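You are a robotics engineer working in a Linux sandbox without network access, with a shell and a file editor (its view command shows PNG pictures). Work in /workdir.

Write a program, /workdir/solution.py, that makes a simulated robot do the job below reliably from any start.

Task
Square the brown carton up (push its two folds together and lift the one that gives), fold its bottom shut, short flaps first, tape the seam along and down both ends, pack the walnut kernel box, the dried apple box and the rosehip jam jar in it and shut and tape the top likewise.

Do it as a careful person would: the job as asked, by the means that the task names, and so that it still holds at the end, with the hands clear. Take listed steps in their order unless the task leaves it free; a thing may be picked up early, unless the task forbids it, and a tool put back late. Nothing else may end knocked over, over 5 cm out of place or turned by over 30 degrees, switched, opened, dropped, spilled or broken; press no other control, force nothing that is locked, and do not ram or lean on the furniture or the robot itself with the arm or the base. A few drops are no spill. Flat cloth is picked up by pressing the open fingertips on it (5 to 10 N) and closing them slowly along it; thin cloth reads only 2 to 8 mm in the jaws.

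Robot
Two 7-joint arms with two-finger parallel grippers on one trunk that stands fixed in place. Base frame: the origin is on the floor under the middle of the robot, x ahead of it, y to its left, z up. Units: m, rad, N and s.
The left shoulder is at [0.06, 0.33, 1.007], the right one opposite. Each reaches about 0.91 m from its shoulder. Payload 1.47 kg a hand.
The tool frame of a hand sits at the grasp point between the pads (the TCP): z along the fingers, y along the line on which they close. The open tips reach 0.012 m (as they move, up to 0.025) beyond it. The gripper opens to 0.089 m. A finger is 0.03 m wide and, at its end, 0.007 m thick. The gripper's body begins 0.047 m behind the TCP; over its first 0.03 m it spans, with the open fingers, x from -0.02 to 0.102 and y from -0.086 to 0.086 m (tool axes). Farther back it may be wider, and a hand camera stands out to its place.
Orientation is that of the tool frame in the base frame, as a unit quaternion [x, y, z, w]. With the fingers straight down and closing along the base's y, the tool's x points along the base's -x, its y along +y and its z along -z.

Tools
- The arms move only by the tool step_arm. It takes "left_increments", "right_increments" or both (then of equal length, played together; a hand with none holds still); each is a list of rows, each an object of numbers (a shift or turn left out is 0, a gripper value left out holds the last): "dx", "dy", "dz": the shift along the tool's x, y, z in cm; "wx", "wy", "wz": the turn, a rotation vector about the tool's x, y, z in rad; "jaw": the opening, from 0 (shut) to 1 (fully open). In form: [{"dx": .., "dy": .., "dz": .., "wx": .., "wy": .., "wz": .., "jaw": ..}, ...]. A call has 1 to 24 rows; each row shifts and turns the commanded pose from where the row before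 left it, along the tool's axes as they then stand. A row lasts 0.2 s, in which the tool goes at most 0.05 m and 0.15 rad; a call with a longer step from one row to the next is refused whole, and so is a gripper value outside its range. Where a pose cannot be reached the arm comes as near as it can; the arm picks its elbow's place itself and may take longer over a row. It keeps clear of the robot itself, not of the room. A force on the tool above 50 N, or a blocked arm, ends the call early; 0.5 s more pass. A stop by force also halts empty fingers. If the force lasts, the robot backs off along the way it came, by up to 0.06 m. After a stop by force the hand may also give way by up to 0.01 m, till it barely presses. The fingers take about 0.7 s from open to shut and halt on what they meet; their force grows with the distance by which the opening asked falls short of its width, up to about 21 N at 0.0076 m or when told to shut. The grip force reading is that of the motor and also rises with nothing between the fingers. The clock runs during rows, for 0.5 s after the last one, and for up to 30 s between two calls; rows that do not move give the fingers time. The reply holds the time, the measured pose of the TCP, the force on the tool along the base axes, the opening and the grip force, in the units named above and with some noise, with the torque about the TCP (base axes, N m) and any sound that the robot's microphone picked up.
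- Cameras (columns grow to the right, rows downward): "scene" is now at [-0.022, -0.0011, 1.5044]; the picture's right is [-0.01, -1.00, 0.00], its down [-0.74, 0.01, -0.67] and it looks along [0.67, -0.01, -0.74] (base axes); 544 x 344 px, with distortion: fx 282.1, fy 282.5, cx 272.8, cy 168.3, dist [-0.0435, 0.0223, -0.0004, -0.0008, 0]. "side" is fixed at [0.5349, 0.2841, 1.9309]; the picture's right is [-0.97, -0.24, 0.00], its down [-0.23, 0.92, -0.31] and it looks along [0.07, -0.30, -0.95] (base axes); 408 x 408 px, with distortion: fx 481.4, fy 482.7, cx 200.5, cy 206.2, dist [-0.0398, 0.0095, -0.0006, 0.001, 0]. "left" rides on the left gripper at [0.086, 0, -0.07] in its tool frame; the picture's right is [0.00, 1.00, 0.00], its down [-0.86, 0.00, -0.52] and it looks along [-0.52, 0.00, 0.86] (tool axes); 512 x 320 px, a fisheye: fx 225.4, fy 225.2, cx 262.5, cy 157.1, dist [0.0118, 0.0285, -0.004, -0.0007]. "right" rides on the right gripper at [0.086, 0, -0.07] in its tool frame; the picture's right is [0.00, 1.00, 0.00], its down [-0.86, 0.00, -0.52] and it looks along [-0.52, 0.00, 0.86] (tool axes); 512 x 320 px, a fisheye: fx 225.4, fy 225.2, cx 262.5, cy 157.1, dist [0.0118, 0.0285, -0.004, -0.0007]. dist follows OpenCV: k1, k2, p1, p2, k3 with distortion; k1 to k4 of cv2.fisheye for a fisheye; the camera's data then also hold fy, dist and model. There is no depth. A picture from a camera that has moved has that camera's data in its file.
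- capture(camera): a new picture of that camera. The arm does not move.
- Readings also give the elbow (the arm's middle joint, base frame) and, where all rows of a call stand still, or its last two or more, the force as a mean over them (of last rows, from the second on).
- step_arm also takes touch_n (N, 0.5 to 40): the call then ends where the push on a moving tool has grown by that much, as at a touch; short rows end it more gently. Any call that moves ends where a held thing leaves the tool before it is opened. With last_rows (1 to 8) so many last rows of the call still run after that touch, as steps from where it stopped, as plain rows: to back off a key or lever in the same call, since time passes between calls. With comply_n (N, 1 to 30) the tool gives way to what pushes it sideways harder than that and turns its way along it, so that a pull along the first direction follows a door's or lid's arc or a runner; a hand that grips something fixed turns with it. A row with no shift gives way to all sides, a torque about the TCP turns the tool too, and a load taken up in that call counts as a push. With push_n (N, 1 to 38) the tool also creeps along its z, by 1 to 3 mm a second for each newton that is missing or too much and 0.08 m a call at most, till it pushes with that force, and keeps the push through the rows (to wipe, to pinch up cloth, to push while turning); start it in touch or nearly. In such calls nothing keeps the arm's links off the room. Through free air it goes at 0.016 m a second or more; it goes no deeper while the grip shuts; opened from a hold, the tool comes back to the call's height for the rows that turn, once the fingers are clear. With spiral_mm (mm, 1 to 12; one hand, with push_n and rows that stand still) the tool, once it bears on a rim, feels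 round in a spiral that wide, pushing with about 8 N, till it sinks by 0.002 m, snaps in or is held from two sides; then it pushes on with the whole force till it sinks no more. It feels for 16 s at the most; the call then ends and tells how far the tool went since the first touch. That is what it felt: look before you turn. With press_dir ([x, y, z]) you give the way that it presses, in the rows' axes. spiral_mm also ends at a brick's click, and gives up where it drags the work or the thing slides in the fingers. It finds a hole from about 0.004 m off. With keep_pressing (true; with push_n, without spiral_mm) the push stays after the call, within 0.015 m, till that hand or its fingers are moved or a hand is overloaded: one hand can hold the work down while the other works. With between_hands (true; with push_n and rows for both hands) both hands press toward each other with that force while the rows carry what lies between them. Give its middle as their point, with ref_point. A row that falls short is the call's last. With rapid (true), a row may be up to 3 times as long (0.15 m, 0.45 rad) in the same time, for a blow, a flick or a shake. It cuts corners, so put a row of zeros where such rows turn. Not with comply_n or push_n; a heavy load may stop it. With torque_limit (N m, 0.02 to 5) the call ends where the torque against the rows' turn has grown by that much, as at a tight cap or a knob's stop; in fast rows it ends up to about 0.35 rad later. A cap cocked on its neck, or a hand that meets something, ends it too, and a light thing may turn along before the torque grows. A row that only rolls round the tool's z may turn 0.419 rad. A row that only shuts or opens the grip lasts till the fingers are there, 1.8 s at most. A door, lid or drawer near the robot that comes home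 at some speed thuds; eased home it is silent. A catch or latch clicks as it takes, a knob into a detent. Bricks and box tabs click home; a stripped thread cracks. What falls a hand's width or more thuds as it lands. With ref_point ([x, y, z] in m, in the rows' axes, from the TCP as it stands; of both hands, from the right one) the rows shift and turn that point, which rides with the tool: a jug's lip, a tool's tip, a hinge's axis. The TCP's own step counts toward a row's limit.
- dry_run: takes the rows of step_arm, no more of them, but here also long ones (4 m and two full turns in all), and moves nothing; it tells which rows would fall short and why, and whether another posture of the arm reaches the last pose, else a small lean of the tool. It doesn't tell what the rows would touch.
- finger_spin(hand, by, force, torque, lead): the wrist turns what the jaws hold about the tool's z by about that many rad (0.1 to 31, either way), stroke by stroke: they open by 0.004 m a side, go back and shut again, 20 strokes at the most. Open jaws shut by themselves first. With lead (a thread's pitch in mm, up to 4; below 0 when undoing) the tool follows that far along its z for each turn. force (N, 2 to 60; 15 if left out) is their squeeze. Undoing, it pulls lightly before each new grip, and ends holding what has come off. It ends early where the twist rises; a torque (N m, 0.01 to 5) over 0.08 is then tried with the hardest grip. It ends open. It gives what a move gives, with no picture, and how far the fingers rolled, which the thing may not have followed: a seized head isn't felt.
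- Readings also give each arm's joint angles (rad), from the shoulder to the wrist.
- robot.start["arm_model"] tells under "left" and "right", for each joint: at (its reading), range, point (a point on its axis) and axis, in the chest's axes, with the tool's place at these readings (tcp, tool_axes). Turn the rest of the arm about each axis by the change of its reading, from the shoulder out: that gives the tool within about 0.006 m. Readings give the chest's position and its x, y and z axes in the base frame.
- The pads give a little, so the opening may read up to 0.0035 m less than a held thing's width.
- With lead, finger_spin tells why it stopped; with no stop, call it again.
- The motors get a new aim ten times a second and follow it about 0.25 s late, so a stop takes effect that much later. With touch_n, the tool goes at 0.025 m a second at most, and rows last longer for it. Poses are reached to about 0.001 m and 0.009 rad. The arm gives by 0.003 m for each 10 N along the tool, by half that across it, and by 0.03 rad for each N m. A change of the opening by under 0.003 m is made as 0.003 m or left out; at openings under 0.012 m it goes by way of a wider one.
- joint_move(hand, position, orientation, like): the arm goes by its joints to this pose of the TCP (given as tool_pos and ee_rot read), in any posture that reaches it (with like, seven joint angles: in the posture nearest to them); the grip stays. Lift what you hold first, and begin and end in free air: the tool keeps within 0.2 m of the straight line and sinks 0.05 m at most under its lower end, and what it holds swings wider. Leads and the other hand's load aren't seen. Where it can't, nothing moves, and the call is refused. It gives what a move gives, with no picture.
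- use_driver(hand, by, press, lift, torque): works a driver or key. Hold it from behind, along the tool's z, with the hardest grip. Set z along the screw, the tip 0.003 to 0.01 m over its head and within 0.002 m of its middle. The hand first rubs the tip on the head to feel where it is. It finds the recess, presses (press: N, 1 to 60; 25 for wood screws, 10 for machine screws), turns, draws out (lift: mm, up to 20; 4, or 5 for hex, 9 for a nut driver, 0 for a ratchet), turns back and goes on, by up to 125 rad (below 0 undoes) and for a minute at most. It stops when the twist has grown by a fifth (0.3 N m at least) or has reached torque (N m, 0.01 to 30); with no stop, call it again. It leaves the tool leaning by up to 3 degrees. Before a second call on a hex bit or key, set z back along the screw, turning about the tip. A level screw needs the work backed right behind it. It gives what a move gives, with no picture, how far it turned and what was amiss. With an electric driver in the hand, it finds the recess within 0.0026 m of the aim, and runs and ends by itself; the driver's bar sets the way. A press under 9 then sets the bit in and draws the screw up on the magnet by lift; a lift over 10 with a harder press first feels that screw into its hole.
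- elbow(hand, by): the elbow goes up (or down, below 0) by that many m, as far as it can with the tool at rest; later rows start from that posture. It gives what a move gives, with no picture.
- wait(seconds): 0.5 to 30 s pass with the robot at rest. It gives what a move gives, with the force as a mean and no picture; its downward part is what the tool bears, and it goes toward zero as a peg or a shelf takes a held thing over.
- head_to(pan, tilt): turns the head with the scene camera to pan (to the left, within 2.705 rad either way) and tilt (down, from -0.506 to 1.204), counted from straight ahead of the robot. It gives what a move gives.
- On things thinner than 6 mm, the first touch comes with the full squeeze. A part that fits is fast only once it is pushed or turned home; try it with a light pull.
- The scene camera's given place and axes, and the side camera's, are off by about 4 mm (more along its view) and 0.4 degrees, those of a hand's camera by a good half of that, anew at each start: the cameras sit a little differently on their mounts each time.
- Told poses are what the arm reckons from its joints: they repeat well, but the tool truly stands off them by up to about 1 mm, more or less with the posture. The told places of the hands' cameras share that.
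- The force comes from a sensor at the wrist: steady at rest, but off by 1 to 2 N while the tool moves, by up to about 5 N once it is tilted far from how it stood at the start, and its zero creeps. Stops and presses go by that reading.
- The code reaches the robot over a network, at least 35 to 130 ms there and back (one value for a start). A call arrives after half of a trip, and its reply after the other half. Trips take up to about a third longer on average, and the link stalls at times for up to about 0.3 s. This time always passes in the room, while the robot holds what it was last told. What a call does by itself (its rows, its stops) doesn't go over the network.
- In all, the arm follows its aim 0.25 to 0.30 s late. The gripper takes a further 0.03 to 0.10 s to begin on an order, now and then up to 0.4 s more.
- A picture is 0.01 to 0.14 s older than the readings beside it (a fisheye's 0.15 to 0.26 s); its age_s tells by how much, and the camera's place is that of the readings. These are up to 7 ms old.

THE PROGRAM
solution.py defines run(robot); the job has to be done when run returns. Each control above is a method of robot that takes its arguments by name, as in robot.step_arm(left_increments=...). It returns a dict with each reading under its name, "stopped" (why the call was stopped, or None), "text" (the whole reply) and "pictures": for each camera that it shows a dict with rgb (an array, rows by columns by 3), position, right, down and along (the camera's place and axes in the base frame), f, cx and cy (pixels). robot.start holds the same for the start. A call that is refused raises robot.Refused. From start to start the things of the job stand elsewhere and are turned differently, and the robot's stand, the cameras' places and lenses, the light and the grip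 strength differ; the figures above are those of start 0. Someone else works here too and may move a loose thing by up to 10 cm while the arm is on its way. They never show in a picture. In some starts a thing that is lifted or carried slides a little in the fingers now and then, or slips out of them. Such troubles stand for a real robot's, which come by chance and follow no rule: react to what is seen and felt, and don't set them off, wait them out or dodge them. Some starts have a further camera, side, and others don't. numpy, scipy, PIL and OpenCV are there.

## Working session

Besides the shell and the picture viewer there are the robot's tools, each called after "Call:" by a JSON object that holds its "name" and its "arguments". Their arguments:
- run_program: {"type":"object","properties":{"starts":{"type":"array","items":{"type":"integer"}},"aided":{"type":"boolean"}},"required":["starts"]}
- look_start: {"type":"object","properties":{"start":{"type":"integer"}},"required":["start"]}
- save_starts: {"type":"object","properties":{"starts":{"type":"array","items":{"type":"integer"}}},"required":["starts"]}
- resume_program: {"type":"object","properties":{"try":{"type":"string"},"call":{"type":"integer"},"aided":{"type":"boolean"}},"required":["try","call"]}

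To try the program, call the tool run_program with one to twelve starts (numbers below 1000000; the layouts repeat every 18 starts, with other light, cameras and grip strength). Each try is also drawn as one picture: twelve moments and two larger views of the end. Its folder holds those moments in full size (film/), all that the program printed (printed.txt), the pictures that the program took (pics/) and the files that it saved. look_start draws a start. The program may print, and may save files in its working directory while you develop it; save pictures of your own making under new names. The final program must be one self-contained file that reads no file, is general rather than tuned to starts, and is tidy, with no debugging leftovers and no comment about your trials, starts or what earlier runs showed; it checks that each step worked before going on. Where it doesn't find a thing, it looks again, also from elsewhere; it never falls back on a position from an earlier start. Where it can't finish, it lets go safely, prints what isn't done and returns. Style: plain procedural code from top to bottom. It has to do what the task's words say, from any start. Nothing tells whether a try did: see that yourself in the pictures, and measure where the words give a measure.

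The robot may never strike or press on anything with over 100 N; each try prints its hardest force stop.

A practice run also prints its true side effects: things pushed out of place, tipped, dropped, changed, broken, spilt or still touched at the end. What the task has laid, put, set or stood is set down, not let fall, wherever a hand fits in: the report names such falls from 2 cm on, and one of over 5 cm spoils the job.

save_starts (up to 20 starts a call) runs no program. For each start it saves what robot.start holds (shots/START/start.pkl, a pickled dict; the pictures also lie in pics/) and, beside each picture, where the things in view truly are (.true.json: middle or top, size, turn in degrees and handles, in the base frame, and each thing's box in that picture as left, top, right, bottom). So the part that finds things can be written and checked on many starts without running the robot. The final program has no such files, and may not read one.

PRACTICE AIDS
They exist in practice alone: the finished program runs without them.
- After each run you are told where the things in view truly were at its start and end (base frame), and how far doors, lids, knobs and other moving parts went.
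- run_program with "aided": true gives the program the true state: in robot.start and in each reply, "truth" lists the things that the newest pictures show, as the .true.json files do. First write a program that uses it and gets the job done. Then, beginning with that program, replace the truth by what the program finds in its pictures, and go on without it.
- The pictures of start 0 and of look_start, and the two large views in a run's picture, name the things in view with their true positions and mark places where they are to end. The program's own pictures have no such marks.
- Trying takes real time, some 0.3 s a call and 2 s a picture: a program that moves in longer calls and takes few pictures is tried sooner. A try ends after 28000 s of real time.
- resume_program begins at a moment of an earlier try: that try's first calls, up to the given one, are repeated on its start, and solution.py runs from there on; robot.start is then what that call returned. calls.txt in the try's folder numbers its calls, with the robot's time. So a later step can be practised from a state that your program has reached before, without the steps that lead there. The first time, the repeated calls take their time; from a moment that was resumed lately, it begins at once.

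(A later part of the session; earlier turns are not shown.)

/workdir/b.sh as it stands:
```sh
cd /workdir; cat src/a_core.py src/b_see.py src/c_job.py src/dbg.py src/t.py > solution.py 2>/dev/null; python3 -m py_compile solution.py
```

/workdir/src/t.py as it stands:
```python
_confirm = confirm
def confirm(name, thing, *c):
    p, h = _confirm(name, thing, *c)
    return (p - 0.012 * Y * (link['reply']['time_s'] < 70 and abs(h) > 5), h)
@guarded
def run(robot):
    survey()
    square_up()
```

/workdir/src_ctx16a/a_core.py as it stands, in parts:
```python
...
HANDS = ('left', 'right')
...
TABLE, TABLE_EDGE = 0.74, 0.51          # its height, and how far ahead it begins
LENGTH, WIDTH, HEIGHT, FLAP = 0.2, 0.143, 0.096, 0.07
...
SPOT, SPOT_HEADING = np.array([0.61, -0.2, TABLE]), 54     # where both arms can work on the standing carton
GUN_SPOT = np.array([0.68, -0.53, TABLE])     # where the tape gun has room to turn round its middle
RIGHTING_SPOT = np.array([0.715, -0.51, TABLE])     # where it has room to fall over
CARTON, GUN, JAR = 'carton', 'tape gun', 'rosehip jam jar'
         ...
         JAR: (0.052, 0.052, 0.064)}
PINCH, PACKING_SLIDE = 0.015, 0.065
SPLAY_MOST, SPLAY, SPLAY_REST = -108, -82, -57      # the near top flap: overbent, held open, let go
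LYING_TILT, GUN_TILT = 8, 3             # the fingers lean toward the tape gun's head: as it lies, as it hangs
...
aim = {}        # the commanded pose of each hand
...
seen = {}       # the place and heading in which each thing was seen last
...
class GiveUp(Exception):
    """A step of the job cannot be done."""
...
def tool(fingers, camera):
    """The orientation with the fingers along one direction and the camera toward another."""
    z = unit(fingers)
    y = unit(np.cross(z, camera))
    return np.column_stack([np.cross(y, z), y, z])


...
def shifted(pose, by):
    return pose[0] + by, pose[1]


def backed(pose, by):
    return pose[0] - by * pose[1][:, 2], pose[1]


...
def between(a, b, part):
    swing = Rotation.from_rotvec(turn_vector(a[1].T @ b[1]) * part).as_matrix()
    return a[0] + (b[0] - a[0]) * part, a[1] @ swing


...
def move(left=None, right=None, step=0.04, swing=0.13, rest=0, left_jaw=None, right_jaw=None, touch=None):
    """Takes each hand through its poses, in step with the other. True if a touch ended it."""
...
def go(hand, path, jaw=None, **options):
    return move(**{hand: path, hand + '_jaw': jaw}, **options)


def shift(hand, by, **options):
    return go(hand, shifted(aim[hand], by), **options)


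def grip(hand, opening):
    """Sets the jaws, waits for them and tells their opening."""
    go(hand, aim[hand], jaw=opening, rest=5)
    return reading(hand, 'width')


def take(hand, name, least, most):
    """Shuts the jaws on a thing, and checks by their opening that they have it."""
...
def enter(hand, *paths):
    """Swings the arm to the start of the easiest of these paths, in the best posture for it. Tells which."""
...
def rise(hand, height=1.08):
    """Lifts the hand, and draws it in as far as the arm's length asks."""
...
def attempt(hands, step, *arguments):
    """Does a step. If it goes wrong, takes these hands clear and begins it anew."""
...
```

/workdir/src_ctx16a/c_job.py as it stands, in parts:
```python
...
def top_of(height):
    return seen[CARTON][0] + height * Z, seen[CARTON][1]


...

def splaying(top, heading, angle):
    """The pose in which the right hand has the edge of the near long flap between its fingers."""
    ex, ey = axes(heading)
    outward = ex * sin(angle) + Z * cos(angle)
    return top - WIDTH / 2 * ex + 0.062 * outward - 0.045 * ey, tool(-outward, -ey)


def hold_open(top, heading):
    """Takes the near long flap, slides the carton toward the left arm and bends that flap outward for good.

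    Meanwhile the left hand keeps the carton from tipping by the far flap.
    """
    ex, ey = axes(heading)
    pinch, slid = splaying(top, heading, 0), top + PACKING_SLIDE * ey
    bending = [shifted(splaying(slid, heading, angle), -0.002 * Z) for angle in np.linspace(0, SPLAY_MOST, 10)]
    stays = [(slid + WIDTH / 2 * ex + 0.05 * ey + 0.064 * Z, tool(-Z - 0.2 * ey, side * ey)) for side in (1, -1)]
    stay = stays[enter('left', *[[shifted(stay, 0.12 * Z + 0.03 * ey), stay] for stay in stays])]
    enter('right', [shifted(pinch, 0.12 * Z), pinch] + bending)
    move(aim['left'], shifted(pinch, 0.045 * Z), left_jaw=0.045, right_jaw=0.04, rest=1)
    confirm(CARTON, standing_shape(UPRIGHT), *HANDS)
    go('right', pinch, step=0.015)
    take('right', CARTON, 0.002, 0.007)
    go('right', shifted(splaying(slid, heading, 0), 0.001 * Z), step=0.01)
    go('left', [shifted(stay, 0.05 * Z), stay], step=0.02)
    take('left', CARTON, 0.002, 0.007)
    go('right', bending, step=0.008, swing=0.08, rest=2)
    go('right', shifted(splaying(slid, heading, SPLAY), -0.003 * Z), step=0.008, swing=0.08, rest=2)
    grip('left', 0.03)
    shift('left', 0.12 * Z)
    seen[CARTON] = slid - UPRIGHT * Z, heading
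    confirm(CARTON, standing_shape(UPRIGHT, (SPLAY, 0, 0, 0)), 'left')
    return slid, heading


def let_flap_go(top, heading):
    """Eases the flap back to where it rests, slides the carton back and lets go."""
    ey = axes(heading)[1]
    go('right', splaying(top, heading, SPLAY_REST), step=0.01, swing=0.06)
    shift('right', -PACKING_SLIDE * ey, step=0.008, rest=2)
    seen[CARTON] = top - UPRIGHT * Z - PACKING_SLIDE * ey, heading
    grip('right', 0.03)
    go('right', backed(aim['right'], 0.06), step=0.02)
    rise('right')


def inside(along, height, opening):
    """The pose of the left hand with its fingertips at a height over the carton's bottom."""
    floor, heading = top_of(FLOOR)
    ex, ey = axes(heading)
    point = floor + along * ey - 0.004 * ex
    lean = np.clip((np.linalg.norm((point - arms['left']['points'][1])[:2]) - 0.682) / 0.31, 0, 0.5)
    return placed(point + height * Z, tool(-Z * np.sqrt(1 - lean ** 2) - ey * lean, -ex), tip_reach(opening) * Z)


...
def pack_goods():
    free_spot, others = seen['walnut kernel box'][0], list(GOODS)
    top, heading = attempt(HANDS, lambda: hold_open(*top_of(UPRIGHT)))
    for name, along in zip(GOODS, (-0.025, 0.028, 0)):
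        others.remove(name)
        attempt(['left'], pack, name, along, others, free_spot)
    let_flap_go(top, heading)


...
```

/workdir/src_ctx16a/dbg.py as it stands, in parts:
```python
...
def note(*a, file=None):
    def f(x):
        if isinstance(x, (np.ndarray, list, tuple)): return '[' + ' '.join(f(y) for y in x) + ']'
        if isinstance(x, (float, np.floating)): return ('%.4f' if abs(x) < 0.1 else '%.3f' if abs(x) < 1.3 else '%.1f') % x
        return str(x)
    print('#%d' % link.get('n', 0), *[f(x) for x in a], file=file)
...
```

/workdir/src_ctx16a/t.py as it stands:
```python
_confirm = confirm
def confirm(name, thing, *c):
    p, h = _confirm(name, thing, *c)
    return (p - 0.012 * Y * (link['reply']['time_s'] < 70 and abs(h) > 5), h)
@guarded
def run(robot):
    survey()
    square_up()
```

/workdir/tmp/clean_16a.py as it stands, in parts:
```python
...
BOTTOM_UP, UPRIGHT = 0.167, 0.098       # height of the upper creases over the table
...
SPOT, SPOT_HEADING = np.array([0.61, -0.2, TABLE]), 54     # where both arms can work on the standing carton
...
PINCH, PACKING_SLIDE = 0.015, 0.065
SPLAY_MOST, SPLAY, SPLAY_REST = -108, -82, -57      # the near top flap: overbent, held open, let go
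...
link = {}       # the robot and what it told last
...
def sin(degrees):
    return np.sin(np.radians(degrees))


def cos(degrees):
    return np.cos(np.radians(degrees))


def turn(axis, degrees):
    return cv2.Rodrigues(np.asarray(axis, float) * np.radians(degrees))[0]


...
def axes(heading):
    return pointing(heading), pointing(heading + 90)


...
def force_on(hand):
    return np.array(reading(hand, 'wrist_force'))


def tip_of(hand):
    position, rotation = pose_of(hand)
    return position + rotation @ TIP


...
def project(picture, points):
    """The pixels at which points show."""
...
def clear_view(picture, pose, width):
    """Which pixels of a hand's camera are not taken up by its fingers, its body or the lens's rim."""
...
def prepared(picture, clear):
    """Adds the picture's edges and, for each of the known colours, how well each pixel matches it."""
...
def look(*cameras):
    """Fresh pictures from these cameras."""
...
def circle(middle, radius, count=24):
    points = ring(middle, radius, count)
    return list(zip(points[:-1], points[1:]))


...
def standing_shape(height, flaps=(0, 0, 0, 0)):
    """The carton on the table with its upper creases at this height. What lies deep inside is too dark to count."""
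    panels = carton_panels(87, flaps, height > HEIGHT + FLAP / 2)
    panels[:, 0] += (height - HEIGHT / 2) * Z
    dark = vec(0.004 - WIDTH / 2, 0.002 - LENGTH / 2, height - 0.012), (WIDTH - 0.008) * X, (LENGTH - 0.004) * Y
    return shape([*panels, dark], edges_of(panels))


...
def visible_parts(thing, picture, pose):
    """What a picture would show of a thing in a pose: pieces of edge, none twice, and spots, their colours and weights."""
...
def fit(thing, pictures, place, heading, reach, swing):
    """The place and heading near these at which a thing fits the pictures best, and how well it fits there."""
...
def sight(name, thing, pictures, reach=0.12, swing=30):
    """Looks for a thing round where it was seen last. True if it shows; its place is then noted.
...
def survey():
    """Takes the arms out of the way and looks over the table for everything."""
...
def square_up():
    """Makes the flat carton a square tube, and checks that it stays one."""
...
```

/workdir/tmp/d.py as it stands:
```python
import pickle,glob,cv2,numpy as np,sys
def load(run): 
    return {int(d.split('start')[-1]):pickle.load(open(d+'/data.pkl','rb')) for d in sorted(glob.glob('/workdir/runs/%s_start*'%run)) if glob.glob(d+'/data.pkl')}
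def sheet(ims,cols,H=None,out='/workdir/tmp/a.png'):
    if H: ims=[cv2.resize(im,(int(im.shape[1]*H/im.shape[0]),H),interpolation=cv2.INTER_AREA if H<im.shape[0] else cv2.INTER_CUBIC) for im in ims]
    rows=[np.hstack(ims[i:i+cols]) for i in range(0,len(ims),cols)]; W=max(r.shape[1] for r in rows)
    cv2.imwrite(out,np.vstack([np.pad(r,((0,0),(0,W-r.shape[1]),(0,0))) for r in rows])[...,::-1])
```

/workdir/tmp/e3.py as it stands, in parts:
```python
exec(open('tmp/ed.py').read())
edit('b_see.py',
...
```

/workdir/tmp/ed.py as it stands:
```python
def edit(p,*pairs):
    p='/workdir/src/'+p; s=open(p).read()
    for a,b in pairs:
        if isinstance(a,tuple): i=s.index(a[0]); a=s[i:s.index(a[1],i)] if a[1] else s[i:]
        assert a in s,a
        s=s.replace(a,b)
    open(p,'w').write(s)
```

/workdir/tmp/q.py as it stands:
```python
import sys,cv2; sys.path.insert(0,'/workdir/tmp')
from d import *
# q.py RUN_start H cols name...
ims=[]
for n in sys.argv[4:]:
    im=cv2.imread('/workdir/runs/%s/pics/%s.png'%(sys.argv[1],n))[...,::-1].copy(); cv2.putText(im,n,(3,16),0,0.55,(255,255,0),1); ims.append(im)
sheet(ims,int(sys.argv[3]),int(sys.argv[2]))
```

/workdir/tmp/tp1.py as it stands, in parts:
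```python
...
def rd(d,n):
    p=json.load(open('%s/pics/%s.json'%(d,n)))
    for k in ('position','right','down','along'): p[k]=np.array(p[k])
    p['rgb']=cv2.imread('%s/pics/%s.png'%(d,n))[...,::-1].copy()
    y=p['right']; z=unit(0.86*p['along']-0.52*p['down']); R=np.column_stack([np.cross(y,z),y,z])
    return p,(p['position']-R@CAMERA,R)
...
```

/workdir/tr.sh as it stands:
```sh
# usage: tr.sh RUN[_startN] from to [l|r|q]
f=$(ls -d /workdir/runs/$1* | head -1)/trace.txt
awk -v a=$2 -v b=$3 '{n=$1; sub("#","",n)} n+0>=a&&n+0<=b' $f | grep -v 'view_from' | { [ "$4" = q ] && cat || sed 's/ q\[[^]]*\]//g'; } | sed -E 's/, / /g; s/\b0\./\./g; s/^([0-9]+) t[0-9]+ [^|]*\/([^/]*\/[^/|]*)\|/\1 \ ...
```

View /workdir/tmp/a.png

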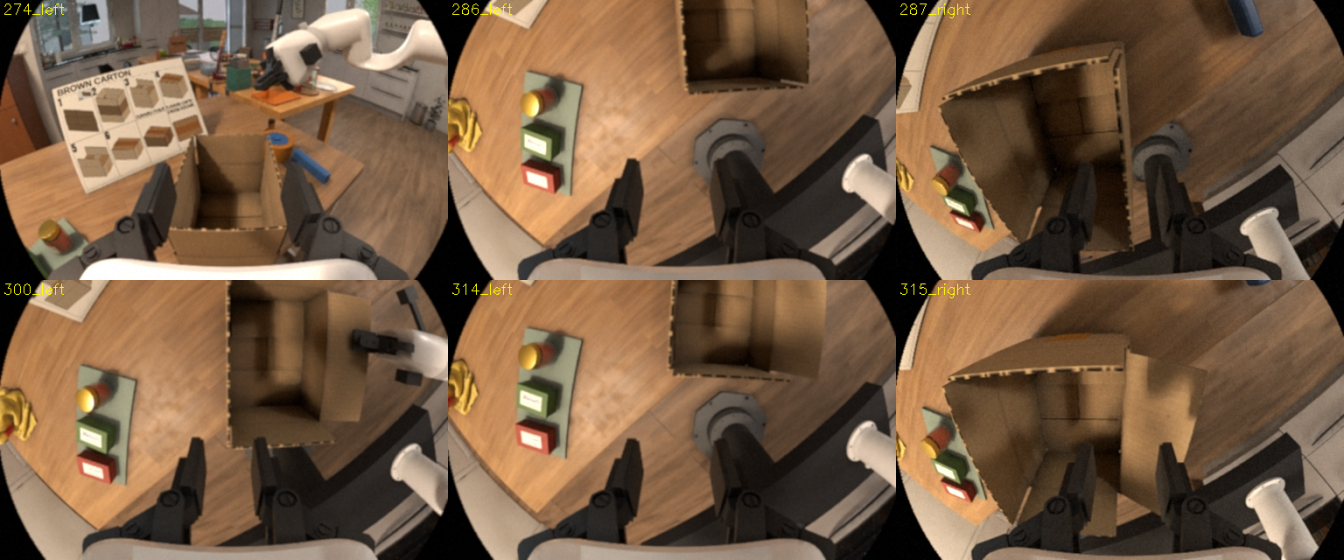

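```bash
cd /workdir; cat > tmp/tp4.py <<'E'
import sys; sys.path.insert(0,'tmp')
from d import sheet
exec(open('tmp/tp1.py').read().split('def one')[0])
np.set_printoptions(precision=3,suppress=True,linewidth=200)
d='runs/128_start119'; ims=[]
def P(n,w):
    p,q=rd(d,n); return prepared(p,clear_view(p,q,w))
def show(pics,th,place,h):
    for p in pics:
        im=p['rgb'].copy(); L=visible_parts(th,p,(place,turn(Z,h)))[0]
        for a in project(p,place+L.mean(1)@turn(Z,h).T): cv2.circle(im,tuple(np.round(a).astype(int).tolist()),1,(0,255,255),-1)
        ims.append(im)
th=standing_shape(UPRIGHT)
a=[P('274_left',.07),P('275_right',0)]; f=fit(th,a,SPOT,54,0.12,30); print(f)
b=[P('286_left',.045),P('287_right',.04)]; g=fit(th,b,f[0],f[1],0.12,30); print(g); show(b,th,*g[:2])
slid=f[0]+PACKING_SLIDE*axes(f[1])[1]; th=standing_shape(UPRIGHT,(SPLAY,0,0,0)); c=[P('300_left',.03)]
k=fit(th,c,slid,f[1],0.12,30); print(slid,k); show(c,th,*k[:2]); show(c,th,slid,f[1])
sheet(ims,2)
E
python3 tmp/tp4.py
```

```text
(array([ 0.607, -0.194,  0.74 ]), np.float64(48.62615), np.float64(0.23131401550605266))
(array([ 0.611, -0.195,  0.74 ]), np.float64(54.537385), np.float64(0.23037325735253292))
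[ 0.558 -0.151  0.74 ] (array([ 0.574, -0.16 ,  0.74 ]), np.float64(49.404545), np.float64(0.32166983340213406))
```

View /workdir/tmp/a.png

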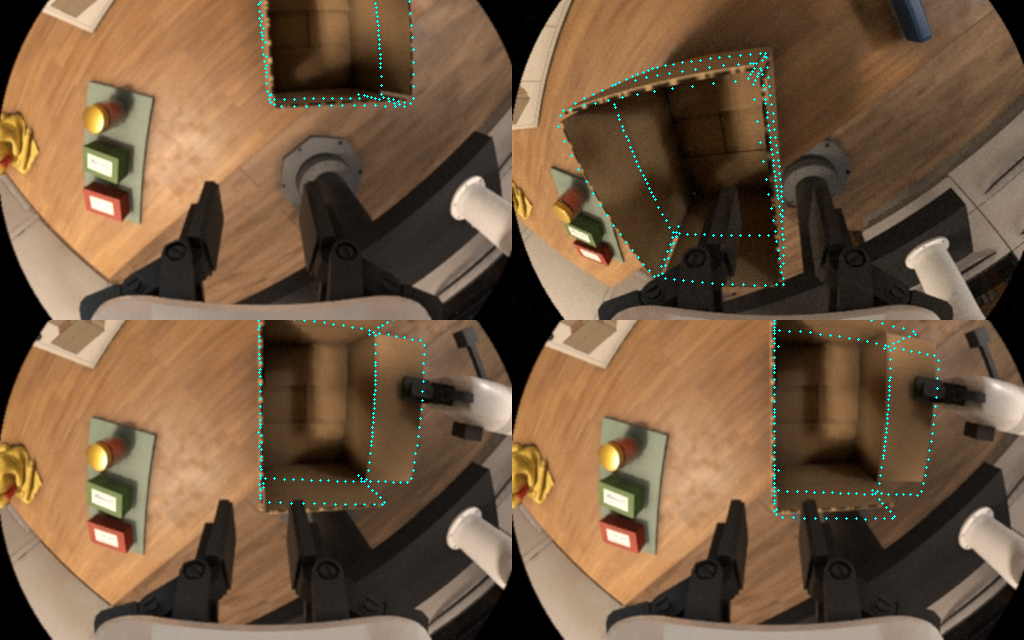

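```bash
cd /workdir; python3 - <<'E'
import glob,re,collections,numpy as np
np.set_printoptions(precision=1,suppress=True)
Q=collections.defaultdict(dict)
for f in sorted(glob.glob('/workdir/runs/*/trace.txt')):
    run=f.split('/')[3]
    if int(run.split('_')[0])<60: continue
    c=collections.Counter(); t=open(f).read()
    if 'survey' not in t: continue
    for m in re.finditer(r'see (\S+) carton \((\S+) (\S+) (\S+)\) q(\S+) moved (\S+) err (\S+) (\S+) (\S+)',t):
        k='/'.join(m[1].split('/')[-2:]); c[k]+=1
        if k in ('turn_over','hold_open/confirm','pack/look_inside','shut_flaps/confirm','shut_flaps') and c[k]<=4:
            x,y,h,e1,e2,e3=[float(m[i]) for i in (2,3,4,7,8,9)]; a=np.radians(54); R=np.array([[np.cos(a),np.sin(a)],[-np.sin(a),np.cos(a)]])
            true=R@np.array([x-0.61,y+0.2])*1000-(e1,e2)
            Q[k,c[k]][run.split('_')[1]]=(e1,e2,e3,*true,h-e3-54)
for k,v in sorted(Q.items()):
    a=np.array(list(v.values())); print(k,len(a),'err',a[:,:3].mean(0),a[:,:3].std(0),np.abs(a[:,:3]).max(0),'true-SPOT',a[:,3:].mean(0),a[:,3:].std(0))
E
```

```text
('hold_open/confirm', 1) 34 err [-0.1 -3.5  0.2] [2.3 4.6 1.3] [7. 9. 5.] true-SPOT [ 0.2  4.2 -1.6] [ 2.6 17.9  0.8]
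('hold_open/confirm', 2) 26 err [ 0.8 -5.1  0.6] [2.  2.3 0.5] [4.  8.  2.2] true-SPOT [ 2.4 63.1 -1.5] [4.  2.  1.6]
('pack/look_inside', 1) 30 err [ 0.4 -4.3  0.6] [2.  2.3 0.5] [4.  9.  2.4] true-SPOT [ 2.8 63.6 -1.4] [3.8 1.7 1.5]
('pack/look_inside', 2) 30 err [ 0.3 -4.1  0.7] [1.9 2.2 0.7] [4.  9.  2.8] true-SPOT [ 2.9 61.4 -1.9] [3.7 2.  1.5]
('pack/look_inside', 3) 30 err [ 0.5 -4.   0.5] [2.2 2.3 0.4] [5.  8.  1.4] true-SPOT [ 2.9 62.3 -1.7] [3.7 2.7 1.6]
('pack/look_inside', 4) 30 err [ 0.5 -4.   0.4] [2.1 2.5 0.3] [5.  9.  0.9] true-SPOT [ 2.9 62.5 -1.5] [3.6 2.7 1.6]
('shut_flaps', 1) 37 err [-1.   0.5 -0.1] [2.6 1.9 0.6] [8.  5.  1.5] true-SPOT [  0.3 -19.7  -2.1] [ 1.5 16.6  0.6]
('shut_flaps', 2) 36 err [-0.2 -0.3  0.1] [1.7 1.9 0.6] [4.  4.  1.5] true-SPOT [-0.6 -0.2 -1. ] [1.1 2.3 0.6]
('shut_flaps', 3) 31 err [ 0.4 -2.   0.7] [2.  3.6 1.2] [6.  7.  4.6] true-SPOT [ 0.3 -7.9 -1.2] [3.1 4.7 1.6]
('shut_flaps', 4) 30 err [-0.1 -4.4  0.1] [1.7 3.  0.6] [4.  9.  1.4] true-SPOT [-2.5  3.3 -1.4] [1.9 3.5 0.5]
('shut_flaps/confirm', 1) 37 err [ 0.2 -0.5 -0.5] [2.3 1.7 0.6] [6.  5.  1.9] true-SPOT [ 0.3 -0.9 -0. ] [0.8 2.5 0.3]
('shut_flaps/confirm', 2) 31 err [ 0.2 -2.2  0.5] [1.9 3.3 1. ] [4.  9.  3.2] true-SPOT [ 1.  -3.6 -0.9] [ 3.4 17.5  1.6]
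('shut_flaps/confirm', 3) 2 err [-1.5 -2.5  1.1] [0.5 4.5 1.4] [2.  7.  2.5] true-SPOT [ 2.3  0.6 -1.1] [2.  0.2 0.6]
('turn_over', 1) 33 err [ 0.2  1.6 -0.2] [2.4 3.4 1.3] [5.  8.  3.1] true-SPOT [-0.5 -1.6 -1.5] [1.5 0.7 0.8]
```

```bash
cd /workdir; cat > tmp/e4.py <<'E'
exec(open('tmp/ed.py').read())
s=open('src/c_job.py').read()
a=s.index('def splaying('); b=s.index('def inside(')
new='''def splaying(top, heading, angle):
    """The pose in which the right hand has the edge of the near long flap between its fingers."""
    ex, ey = axes(heading)
    outward = ex * sin(angle) + Z * cos(angle)
    return top - WIDTH / 2 * ex + 0.062 * outward - 0.045 * ey, tool(-outward, -ey)


def hold_open():
    """Takes the near long flap, slides the carton to the packing spot and bends that flap outward for good.

    Meanwhile the left hand keeps the carton from tipping by the far flap.
    """
    top, heading = PACKING_SPOT + UPRIGHT * Z, SPOT_HEADING
    ex, ey = axes(heading)
    pinch = splaying(*top_of(UPRIGHT), 0)
    bending = [shifted(splaying(top, heading, angle), -0.002 * Z) for angle in np.linspace(0, SPLAY_MOST, 10)]
    stays = [(top + WIDTH / 2 * ex + 0.05 * ey + 0.064 * Z, tool(-Z - 0.2 * ey, side * ey)) for side in (1, -1)]
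    stay = stays[enter('left', *[[shifted(stay, 0.12 * Z + 0.03 * ey), stay] for stay in stays])]
    enter('right', [shifted(pinch, 0.12 * Z), pinch] + bending)
    move(aim['left'], shifted(pinch, 0.045 * Z), left_jaw=0.045, right_jaw=0.04, rest=1)
    confirm(CARTON, standing_shape(UPRIGHT), *HANDS)
    go('right', between(pinch, splaying(*top_of(UPRIGHT), 0), 0.5), step=0.015)
    take('right', CARTON, 0.002, 0.007)
    go('right', shifted(splaying(top, heading, 0), 0.001 * Z), step=0.01, swing=0.03)
    seen[CARTON] = PACKING_SPOT, heading
    go('left', [shifted(stay, 0.05 * Z), stay], step=0.02)
    take('left', CARTON, 0.002, 0.007)
    go('right', bending, step=0.008, swing=0.08, rest=2)
    go('right', shifted(splaying(top, heading, SPLAY), -0.003 * Z), step=0.008, swing=0.08, rest=2)
    grip('left', 0.03)
    shift('left', 0.12 * Z)
    if not sight(CARTON, standing_shape(UPRIGHT, (SPLAY, 0, 0, 0)), look('left'), 0.03):
        raise GiveUp('the carton is not held open')


def let_flap_go():
    """Eases the flap back to where it rests, slides the carton back to the work spot and lets go."""
    go('right', splaying(PACKING_SPOT + UPRIGHT * Z, SPOT_HEADING, SPLAY_REST), step=0.01, swing=0.06)
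    shift('right', SPOT - PACKING_SPOT, step=0.008, rest=2)
    seen[CARTON] = SPOT, SPOT_HEADING
    grip('right', 0.03)
    go('right', backed(aim['right'], 0.06), step=0.02)
    rise('right')


'''
open('src/c_job.py','w').write(s[:a]+new+s[b:])
edit('c_job.py',("    top, heading = attempt(HANDS, lambda: hold_open(*top_of(UPRIGHT)))\n","    attempt(HANDS, hold_open)\n"),("let_flap_go(top, heading)\n\n\n# ---","let_flap_go()\n\n\n# ---"))
edit('a_core.py',("PINCH, PACKING_SLIDE = 0.015, 0.065\n","PINCH = 0.015                           # how far the fingers reach down the sides of the goods\n"),
("GUN_SPOT = np","PACKING_SPOT = np.array([0.557, -0.162, TABLE])     # where the left hand reaches its whole bottom\nGUN_SPOT = np"))
E
python3 tmp/e4.py; grep -n PACKING_SLIDE src/*.py; cp src/t_full2.py src/t.py; cat src/t.py; sh b.sh
```

```text
_note = note
def quiet(*a):
    if a[0] in ('in hand',): link.setdefault('tilts', []).append('%.0f' % a[2])
    if a[0] == 'felt': note('tilts', *link.pop('tilts', []), *a)
    _note(*a, file=open('trace.txt', 'a'))

@guarded
def run(robot):
    _run(robot)
```

Call:
{"name": "run_program", "arguments": {"starts": [115,119,122], "aided": true}}

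```text
start 115: the program ran to its end; ended at 1069 s after 573 calls; force stops 0; side effects: none; picture: runs/129_start115/film.png
truly, at the start (base frame, m): walnut kernel box middle [0.816, 0.161, 0.769], turned 102.0 degrees; brown carton inside top [0.62, -0.181, 0.813], turned -85.0 degrees; dried apple box middle [0.909, 0.181, 0.767], turned 108.0 degrees; rosehip jam jar middle [0.726, 0.142, 0.781], turned 112.0 degrees; brown carton left bottom flap middle [0.58, -0.155, 0.748], turned to 0.0 degrees (shut 90.0, open 0.0); brown carton front bottom flap middle [0.579, -0.185, 0.742], turned to 0.0 degrees (shut 90.0, open 0.0); brown carton back bottom flap middle [0.591, -0.324, 0.751], turned to 0.0 degrees (shut 90.0, open 0.0); brown carton left wall middle [0.66, -0.148, 0.748], turned to 2.0 degrees (shut 90.0, open 0.0); brown carton back wall middle [0.675, -0.317, 0.751], turned to 178.0 degrees (shut 90.0, open 0.0)
truly, at the end (base frame, m): brown carton middle [0.651, -0.141, 0.791], turned -37.0 degrees; walnut kernel box middle [0.664, -0.25, 0.768], turned -125.0 degrees; brown carton inside top [0.608, -0.197, 0.748], turned -37.0 degrees; dried apple box middle [0.552, -0.162, 0.766], turned -128.0 degrees; rosehip jam jar middle [0.613, -0.204, 0.777], turned 131.0 degrees; brown carton right top flap middle [0.661, -0.241, 0.835], turned to 90.0 degrees (shut 90.0, open 0.0); brown carton back top flap middle [0.59, -0.23, 0.838], turned to 90.2 degrees (shut 90.0, open 0.0); brown carton front top flap middle [0.629, -0.169, 0.839], turned to 90.3 degrees (shut 90.0, open 0.0); brown carton right wall middle [0.691, -0.261, 0.79], turned to 87.7 degrees (shut 90.0, open 0.0); brown carton left top flap middle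 [0.558, -0.158, 0.835], turned to 90.0 degrees (shut 90.0, open 0.0); brown carton back wall middle [0.568, -0.258, 0.79], turned to 92.3 degrees (shut 90.0, open 0.0); brown carton left wall middle [0.528, -0.138, 0.79], turned to 87.7 degrees (shut 90.0, open 0.0); brown carton back bottom flap middle [0.59, -0.229, 0.742], turned to 89.6 degrees (shut 90.0, open 0.0); brown carton front bottom flap middle [0.63, -0.169, 0.742], turned to 89.6 degrees (shut 90.0, open 0.0); brown carton left bottom flap middle [0.558, -0.158, 0.746], turned to 89.6 degrees (shut 90.0, open 0.0); blue tape gun middle [0.682, -0.541, 0.769], turned -6.0 degrees
truly, parts that move: brown carton left bottom flap turns from 90 (shut) to 0 (open) degrees: 0 at the start, 0 to 120.5 on the way, 89.6 at the end; brown carton front bottom flap turns from 90 (shut) to 0 (open) degrees: 0 at the start, -1.5 to 90.3 on the way, 89.6 at the end; brown carton back bottom flap turns from 90 (shut) to 0 (open) degrees: 0 at the start, -1.6 to 90.4 on the way, 89.6 at the end; brown carton left wall turns from 90 (shut) to 0 (open) degrees: 2 at the start, 2 to 135 on the way, 87.7 at the end; brown carton back wall turns from 90 (shut) to 0 (open) degrees: 178 at the start, 45 to 178 on the way, 92.3 at the end; brown carton back top flap turns from 90 (shut) to 0 (open) degrees: 0 at the start, -107.9 to 90.3 on the way, 90.2 at the end; brown carton front top flap turns from 90 (shut) to 0 (open) degrees: 0 at the start, -0.6 to 90.3 on the way, 90.3 at the end; brown carton left top flap turns from 90 (shut) to 0 (open) degrees: 0 at the start, -2.6 to 119.7 on the way, 90 at the end
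#184 tilts 7 2 2 3 2 felt 0.0117
#242 see pack_goods/hold_open carton (0.569 -0.170 53) q0.39 moved 14 err 0 -9 -0.8 bb=90 bt=-82 fb=90 lb=90 lw=88 rb=90
#259 blocked [0.0006 0.0001 0.0064]
#272 dragged walnut kernel box [-0.0093 0.0440 0.0000] [1.000 -1.100 3.0]
#330 dragged dried apple box [-0.104 -0.0295 0.0000] [2.7 0.400 4.2]
#349 blocked [0.0005 0.0000 0.0347]
#361 dragged dried apple box [-0.0156 0.0422 0.0000] [1.7 -1.000 3.9]
#392 high 0.0212 [0.300 0.0000 -0.200]
#393 high 0.0201 [0.600 0.200 -0.400]
#394 high 0.0199 [0.500 -0.200 0.100]
#395 high 0.0196 [0.100 -0.300 0.100]
#396 high 0.0186 [0.500 -0.400 -0.900]
#397 high 0.0178 [0.600 -0.100 -0.500]
Trying again, because the dried apple box did not come to rest on the bottom.
#550 tilts 7 2 2 3 1 felt -0.0041
The carton is packed and taped.
#573 DONE

start 119: the program ran to its end; ended at 907 s after 481 calls; force stops 0; side effects: none; picture: runs/129_start119/film.png
truly, at the start (base frame, m): walnut kernel box middle [0.696, 0.218, 0.769], turned -149.0 degrees; brown carton inside top [0.629, -0.14, 0.813], turned -81.0 degrees; dried apple box middle [0.647, 0.3, 0.767], turned -144.0 degrees; rosehip jam jar middle [0.744, 0.139, 0.781], turned -139.0 degrees; brown carton left bottom flap middle [0.587, -0.116, 0.748], turned to 0.0 degrees (shut 90.0, open 0.0); brown carton front bottom flap middle [0.588, -0.146, 0.742], turned to 0.0 degrees (shut 90.0, open 0.0); brown carton back bottom flap middle [0.61, -0.284, 0.751], turned to 0.0 degrees (shut 90.0, open 0.0); brown carton left wall middle [0.666, -0.103, 0.748], turned to 2.0 degrees (shut 90.0, open 0.0); brown carton back wall middle [0.693, -0.271, 0.751], turned to 178.0 degrees (shut 90.0, open 0.0); produce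 board middle [0.695, 0.221, 0.744], turned -149.0 degrees; brown carton left top flap middle [0.745, -0.09, 0.748], turned to 0.0 degrees (shut 90.0, open 0.0); brown carton front top flap middle [0.753, -0.119, 0.742], turned to 0.0 degrees (shut 90.0, open 0.0)
truly, at the end (base frame, m): brown carton middle [0.647, -0.144, 0.79], turned -38.0 degrees; walnut kernel box middle [0.661, -0.252, 0.767], turned 54.0 degrees; brown carton inside top [0.603, -0.201, 0.748], turned -38.0 degrees; dried apple box middle [0.548, -0.166, 0.765], turned 53.0 degrees; rosehip jam jar middle [0.614, -0.208, 0.777], turned 66.0 degrees; brown carton right top flap middle [0.657, -0.244, 0.834], turned to 90.0 degrees (shut 90.0, open 0.0); brown carton back top flap middle [0.585, -0.233, 0.838], turned to 90.1 degrees (shut 90.0, open 0.0); brown carton front top flap middle [0.625, -0.172, 0.838], turned to 90.3 degrees (shut 90.0, open 0.0); brown carton right wall middle [0.686, -0.265, 0.79], turned to 87.8 degrees (shut 90.0, open 0.0); brown carton left top flap middle [0.554, -0.161, 0.834], turned to 90.0 degrees (shut 90.0, open 0.0); brown carton back wall middle [0.563, -0.261, 0.79], turned to 92.2 degrees (shut 90.0, open 0.0); brown carton left wall middle [0.525, -0.14, 0.79], turned to 87.8 degrees (shut 90.0, open 0.0); brown carton back bottom flap middle [0.585, -0.233, 0.742], turned to 90.0 degrees (shut 90.0, open 0.0); brown carton front bottom flap middle [0.625, -0.172, 0.742], turned to 90.0 degrees (shut 90.0, open 0.0); brown carton left bottom flap middle [0.554, -0.161, 0.745], turned to 89.7 degrees (shut 90.0, open 0.0); blue tape gun middle [0.705, -0.478, 0.769], turned -11.0 degrees
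truly, parts that move: brown carton left bottom flap turns from 90 (shut) to 0 (open) degrees: 0 at the start, 0 to 119.3 on the way, 89.7 at the end; brown carton front bottom flap turns from 90 (shut) to 0 (open) degrees: 0 at the start, -1.5 to 90.3 on the way, 90 at the end; brown carton back bottom flap turns from 90 (shut) to 0 (open) degrees: 0 at the start, -1.7 to 90.4 on the way, 90 at the end; brown carton left wall turns from 90 (shut) to 0 (open) degrees: 2 at the start, 2 to 135 on the way, 87.8 at the end; brown carton back wall turns from 90 (shut) to 0 (open) degrees: 178 at the start, 45 to 178 on the way, 92.2 at the end; brown carton left top flap turns from 90 (shut) to 0 (open) degrees: 0 at the start, -1.5 to 116.6 on the way, 90 at the end; brown carton front top flap turns from 90 (shut) to 0 (open) degrees: 0 at the start, -0.7 to 90.3 on the way, 90.3 at the end; brown carton back top flap turns from 90 (shut) to 0 (open) degrees: 0 at the start, -107.5 to 90.3 on the way, 90.1 at the end
#184 tilts 8 2 2 2 1 felt 0.0011
#219 see turn_over carton (0.607 -0.192 49) q0.21 moved 9 err 4 9 -3.4 bb=90 lb=90 lw=88 rb=90
#291 UNSEEN pack_goods/pack/pick_up/room_wanted rosehip jam jar (0.730 0.166 0) q0.23 moved 27 err -14 26 0.0 
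#459 tilts 9 1 2 3 2 felt 0.0014
The carton is packed and taped.
#481 DONE

start 122: the program ran to its end; ended at 174 s after 102 calls; force stops 0; side effects: none; picture: runs/129_start122/film.png
truly, at the start (base frame, m): brown carton middle [0.646, -0.122, 0.742], turned -89.0 degrees; walnut kernel box middle [0.65, 0.152, 0.769], turned -28.0 degrees; brown carton inside top [0.604, -0.123, 0.813], turned -89.0 degrees; dried apple box middle [0.606, 0.067, 0.767], turned -22.0 degrees; rosehip jam jar middle [0.693, 0.233, 0.781], turned -18.0 degrees; produce board middle [0.649, 0.149, 0.744], turned -28.0 degrees; brown carton back bottom flap middle [0.565, -0.264, 0.751], turned to 0.0 degrees (shut 90.0, open 0.0); brown carton front bottom flap middle [0.562, -0.124, 0.742], turned to 0.0 degrees (shut 90.0, open 0.0); brown carton left bottom flap middle [0.565, -0.094, 0.748], turned to 0.0 degrees (shut 90.0, open 0.0); brown carton back wall middle [0.649, -0.262, 0.751], turned to 178.0 degrees (shut 90.0, open 0.0); brown carton left wall middle [0.645, -0.092, 0.748], turned to 2.0 degrees (shut 90.0, open 0.0); brown carton left top flap middle [0.725, -0.09, 0.748], turned to 0.0 degrees (shut 90.0, open 0.0); brown carton back top flap middle [0.733, -0.26, 0.751], turned to 0.0 degrees (shut 90.0, open 0.0)
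truly, at the end (base frame, m): brown carton middle [0.647, -0.163, 0.742], turned -88.0 degrees; walnut kernel box middle [0.65, 0.152, 0.769], turned -28.0 degrees; brown carton inside top [0.604, -0.164, 0.813], turned -88.0 degrees; dried apple box middle [0.606, 0.067, 0.767], turned -22.0 degrees; rosehip jam jar middle [0.693, 0.233, 0.781], turned -18.0 degrees; brown carton back wall middle [0.652, -0.296, 0.789], turned to 162.0 degrees (shut 90.0, open 0.0); brown carton back bottom flap middle [0.568, -0.299, 0.789], turned to -0.0 degrees (shut 90.0, open 0.0); brown carton back top flap middle [0.736, -0.292, 0.789], turned to -0.0 degrees (shut 90.0, open 0.0); brown carton left wall middle [0.645, -0.129, 0.767], turned to 18.0 degrees (shut 90.0, open 0.0); brown carton right bottom flap middle [0.573, -0.333, 0.763], turned to -0.0 degrees (shut 90.0, open 0.0); brown carton left bottom flap middle [0.565, -0.132, 0.767], turned to 0.0 degrees (shut 90.0, open 0.0); brown carton right top flap middle [0.733, -0.327, 0.763], turned to -0.0 degrees (shut 90.0, open 0.0); blue tape gun middle [0.719, -0.51, 0.769], turned 0.0 degrees; brown carton left top flap middle [0.725, -0.126, 0.767], turned to 0.0 degrees (shut 90.0, open 0.0); brown carton front bottom flap middle [0.563, -0.166, 0.742], turned to -0.0 degrees (shut 90.0, open 0.0); brown carton front top flap middle [0.73, -0.159, 0.742], turned to 0.0 degrees (shut 90.0, open 0.0)
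truly, parts that move: brown carton back bottom flap turns from 90 (shut) to 0 (open) degrees: 0 at the start, 0 to 0 on the way, -0 at the end; brown carton front bottom flap turns from 90 (shut) to 0 (open) degrees: 0 at the start, 0 to 0 on the way, -0 at the end; brown carton left bottom flap turns from 90 (shut) to 0 (open) degrees: 0 at the start, 0 to 0 on the way, 0 at the end; brown carton back wall turns from 90 (shut) to 0 (open) degrees: 178 at the start, 161.4 to 178 on the way, 162 at the end; brown carton left wall turns from 90 (shut) to 0 (open) degrees: 2 at the start, 2 to 18.6 on the way, 18 at the end; brown carton left top flap turns from 90 (shut) to 0 (open) degrees: 0 at the start, 0 to 0 on the way, 0 at the end; brown carton back top flap turns from 90 (shut) to 0 (open) degrees: 0 at the start, 0 to 0 on the way, -0 at the end; brown carton front top flap turns from 90 (shut) to 0 (open) degrees: 0 at the start, 0 to 0 on the way, 0 at the end
#30 !! <lambda>:1903/attempt:475/square_up:1081/push_folds:1034 step_arm F [-1.000 22.0 4.0] [0.0000 -18.0 6.0]
#31 !! <lambda>:1903/attempt:475/square_up:1081/push_folds:1034 step_arm F [-1.000 24.0 4.0] [0.0000 -20.0 7.0]
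Trying again, because the fold did not give.
#38 see square_up/find carton (0.641 -0.161 3) q0.20 moved 40 err -4 5 1.0 lw=19
#44 UNSEEN square_up/push_folds/confirm carton (0.572 -0.233 2) q0.11 moved 101 err -77 -65 0.1 lw=19
Trying again, because the carton is no longer where it was.
#51 see square_up/find carton (0.642 -0.156 3) q0.17 moved 5 err -4 9 0.6 lw=19
#57 UNSEEN square_up/push_folds/confirm carton (0.576 -0.227 3) q0.10 moved 97 err -74 -60 1.0 lw=18
Trying again, because the carton is no longer where it was.
#70 UNSEEN square_up/push_folds/confirm carton (0.580 -0.230 0) q0.10 moved 97 err -68 -66 -1.6 lw=18
Trying again, because the carton is no longer where it was.
#83 UNSEEN square_up/push_folds/confirm carton (0.575 -0.234 2) q0.10 moved 103 err -75 -68 0.4 lw=18
Trying again, because the carton is no longer where it was.
#96 UNSEEN square_up/push_folds/confirm carton (0.577 -0.232 1) q0.10 moved 99 err -72 -67 -0.7 lw=18
Stopping, because the carton is no longer where it was. Not done: squaring the carton, standing it bottom up, shutting the bottom, taping the bottom, turning the carton over, packing the goods, shutting the top, taping the top.
#102 DONE
```

```bash
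cd /workdir; sh tr.sh 129_start122 22 34; echo; sh tr.sh 129_start119 24 34;  echo; sh tr.sh 129_start115 384 412 l; python3 tmp/q.py 129_start122 300 2 $(ls runs/129_start122/pics/*.png | xargs -n1 basename | sed 's/.png//' | grep -v 000_ | sed -n '3,6p')
```

```text
22 square_up:1081/push_folds:1013 | [.626 -.007 .786] F[-.4 .1 -.4] w0.0000 | [.636 -.378 .787] F[.3 .4 .2] w0.0000
23 look:1958/look:561 | [.626 -.007 .786] F[-.1 -.2 -.3] w0.0000 | [.636 -.378 .787] F[.3 .4 .2] w0.0000
#25 see square_up/push_folds/confirm carton (.643 -.121 2) q0.28 moved 2 err -2 1 .7 
26 square_up:1081/push_folds:1016 | [.626 -.007 .786] F[-.1 -.1 -.2] w0.0000 | [.637 -.379 .786] F[.3 .4 .0] w0.0000
27 push_folds:1018/beside_fold:985 | [.626 -.007 .769] F[.1 -.5 .2] w0.0000 | [.637 -.379 .786] F[.3 .4 .0] w0.0000
#27 left tip [.632 -.0104 .745]
28 square_up:1081/push_folds:1023 | [.626 -.007 .769] F[.1 -.1 -.2] w0.0000 | [.637 -.379 .774] F[.2 .4 .1] w0.0000
29 square_up:1081/push_folds:1023 | [.626 -.005 .77] F[-.2 1.5 .4] w0.0000 | [.636 -.359 .773] F[.4 -.6 .0] w0.0000
30 square_up:1081/push_folds:1034 | [.643 -.056 .769] F[-.8 22.3 4.5] w0.0000 | [.64 -.388 .876] F[.0 -18.2 5.5] w0.0000
31 square_up:1081/push_folds:1034 | [.645 -.06 .768] F[-1.4 23.6 4.5] w0.0000 | [.64 -.39 .882] F[.2 -20.3 7.0] w0.0000
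32 attempt:482/withdraw:467 | [.624 -.07 .818] F[-.1 -.1 -.2] w0.0000 | [.639 -.373 .879] F[.2 .6 .1] w0.0000
33 attempt:482/withdraw:468 | [.623 -.071 1.04] F[.0 -.1 .1] w0.0000 | [.639 -.374 .879] F[.3 .5 .2] w0.0000
34 attempt:482/withdraw:467 | [.624 -.07 1.04] F[.1 .0 -.3] w0.0000 | [.63 -.37 .928] F[.0 .5 .0] w0.0000

24 look:1958/look:561 | [.635 -.02 .785] F[.0 .0 .1] w0.0000 | [.699 -.387 .787] F[-.4 .1 .3] w0.0000
#26 see square_up/push_folds/confirm carton (.671 -.132 9) q0.30 moved 4 err 2 1 -.2 
27 square_up:1081/push_folds:1016 | [.637 -.021 .785] F[.0 .1 .1] w0.0000 | [.701 -.387 .787] F[.0 .0 .5] w0.0000
28 push_folds:1018/beside_fold:985 | [.638 -.02 .768] F[.1 .0 .8] w0.0000 | [.701 -.386 .787] F[-.3 .1 .5] w0.0000
#28 left tip [.645 -.0225 .744]
29 square_up:1081/push_folds:1023 | [.638 -.02 .768] F[-.1 .0 .5] w0.0000 | [.701 -.387 .774] F[-.3 -.2 .6] w0.0000
30 square_up:1081/push_folds:1023 | [.638 -.018 .768] F[-.2 .8 .5] w0.0000 | [.697 -.367 .773] F[-.5 -.8 .2] w0.0000
31 square_up:1081/push_folds:1023 | [.638 -.019 .768] F[-.5 2.9 .9] w0.0000 | [.697 -.368 .773] F[-.2 -2.2 .5] w0.0000
32 square_up:1081/push_folds:1034 | [.64 -.017 .768] F[.7 4.6 .3] w0.0000 | [.652 -.33 .868] F[.6 -6.0 3.3] w0.0000
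33 square_up:1081/push_folds:1034 | [.64 -.016 .768] F[.3 5.0 1.0] w0.0000 | [.641 -.315 .881] F[-.1 -5.5 4.0] w0.0000
34 square_up:1081/push_folds:1037 | [.641 -.008 .764] F[.1 4.8 -1.7] w0.0000 | [.641 -.314 .881] F[-.3 -5.0 4.2] w0.0000

384 attempt:475/pack:1856 | [.733 .134 .997] F[.9 .5 -.3] w0.0564 
385 attempt:475/pack:1856 | [.703 .069 .996] F[1.0 .4 -.4] w0.0564 
386 attempt:475/pack:1856 | [.666 .009 .994] F[.6 .2 -.6] w0.0564 
387 attempt:475/pack:1856 | [.624 -.046 .995] F[.7 .4 -.4] w0.0564 
388 attempt:475/pack:1856 | [.577 -.097 .996] F[.3 .5 -.3] w0.0564 
389 attempt:475/pack:1856 | [.524 -.143 .999] F[1.0 -.2 -.4] w0.0564 
390 pack:1857/set_down:1795 | [.556 -.166 .817] F[.5 .2 -.5] w0.0564 
391 pack:1857/set_down:1796 | [.542 -.156 .816] F[.9 .3 -.4] w0.0564 
#391 aside [.900 .300 -.400]
392 pack:1857/set_down:1802 | [.542 -.157 .811] F[.3 .0 -.2] w0.0564 
393 pack:1857/set_down:1802 | [.542 -.156 .81] F[.6 .2 -.4] w0.0564 
394 pack:1857/set_down:1802 | [.543 -.157 .81] F[.5 -.2 .1] w0.0564 
395 pack:1857/set_down:1802 | [.543 -.156 .809] F[.1 -.3 .1] w0.0564 
396 pack:1857/set_down:1802 | [.543 -.156 .808] F[.5 -.4 -.9] w0.0564 
397 pack:1857/set_down:1802 | [.543 -.156 .808] F[.6 -.1 -.5] w0.0560 
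398 withdraw:465/let_go:452 | [.543 -.156 .807] F[.2 .0 -.3] w0.0560 
399 withdraw:465/let_go:455 | [.543 -.156 .807] F[1.7 -.8 .3] w0.0696 
400 attempt:482/withdraw:467 | [.542 -.156 .857] F[.3 .5 -.3] w0.0700 
401 attempt:482/withdraw:468 | [.516 -.131 1.039] F[.9 .2 -.8] w0.0696 
402 pack:1859/look_inside:1825 | [.53 -.148 1.004] F[.9 -.1 .1] w0.0728 
403 look:1958/look:561 | [.53 -.148 1.004] F[.9 .1 .0] w0.0728 
#404 see pack_goods/pack/look_inside carton (.568 -.170 53) q0.31 moved 0 err -2 -7 .5 bb=88 bt=-80 fb=89 lb=90 lw=88 rb=90
#404 see pack_goods/pack/look_inside dried apple box (.548 -.155 -130) q1.34 moved 5 err -1 2 -1.0 
405 pack:1863/push_to_end:1841 | [.579 -.184 .824] F[.6 .1 -.3] w0.0000 
406 pack:1863/push_to_end:1842 | [.579 -.184 .792] F[.7 -.2 -.1] w0.0000 
407 pack:1863/push_to_end:1844 | [.538 -.153 .792] F[.5 .1 .0] w0.0000 
#407 pushed dried apple box [.500 .100 .0000] [-.0045 .0342]
408 pack:1863/push_to_end:1847 | [.53 -.148 1.003] F[.7 .1 .0] w0.0000 
409 pack:1859/look_inside:1825 | [.53 -.148 1.003] F[.5 -.1 -.3] w0.0732 
410 look:1958/look:561 | [.53 -.148 1.003] F[.6 -.2 -.3] w0.0732 
#411 see pack_goods/pack/look_inside carton (.569 -.170 53) q0.29 moved 1 err -1 -7 .2 bb=88 bt=-80 fb=89 lb=90 lw=88 rb=90
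#411 see pack_goods/pack/look_inside dried apple box (.506 -.127 53) q1.36 moved 7 err 1 0 -.1 
```

View /workdir/tmp/a.png

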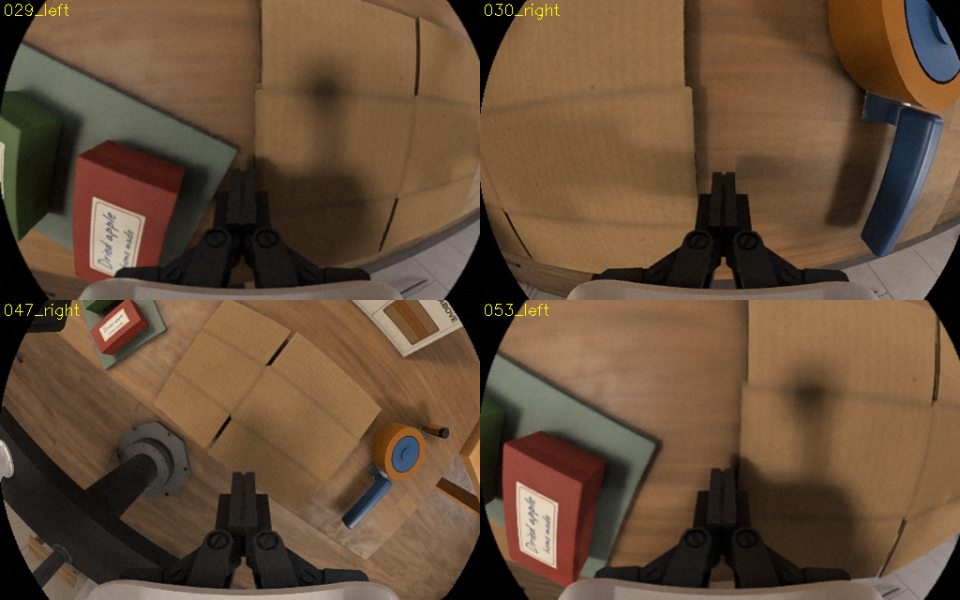

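```bash
cd /workdir; sed -n '18,30p' runs/129_start122/calls.txt | tr '\n' ';'; cat > src/t.py <<'E'
def lw():
    r = link['robot'].capture(camera='scene'); T = {t['name']: t for t in r['truth']}
    return ' '.join('%s=%.1f z%.3f' % (n.split()[2], t['now'], t['centre'][2]) for n, t in T.items() if 'wall' in n and 'now' in t) + (' z%.3f' % T[C]['centre'][2] if C in T else '')
_move = move
def move(left=None, right=None, **k):
    if isinstance(left, list) and len(left) == 8:
        for a, b in zip(left, right):
            _move(a, b, step=0.006, rest=2)
            note('F', force_on('left'), force_on('right'), 'tips', tip_of('left')[1:], tip_of('right')[1:], lw())
        raise GiveUp('end')
    return _move(left, right, **k)
def go(hand, path, jaw=None, **options):
    return _move(**{hand: path, hand + '_jaw': jaw}, **options)
@guarded
def run(robot):
    survey()
    square_up()
E
sh b.sh
```

```text
18 27.5 s joint_move;19 28.9 s joint_move;20 30.3 s joint_move;21 32.6 s joint_move;22 35.1 s step_arm;23 36.1 s step_arm;24 36.1 s capture;25 36.8 s capture;26 41.0 s step_arm;27 43.0 s step_arm;28 44.6 s step_arm;29 47.1 s step_arm;30 52.5 s step_arm;
```

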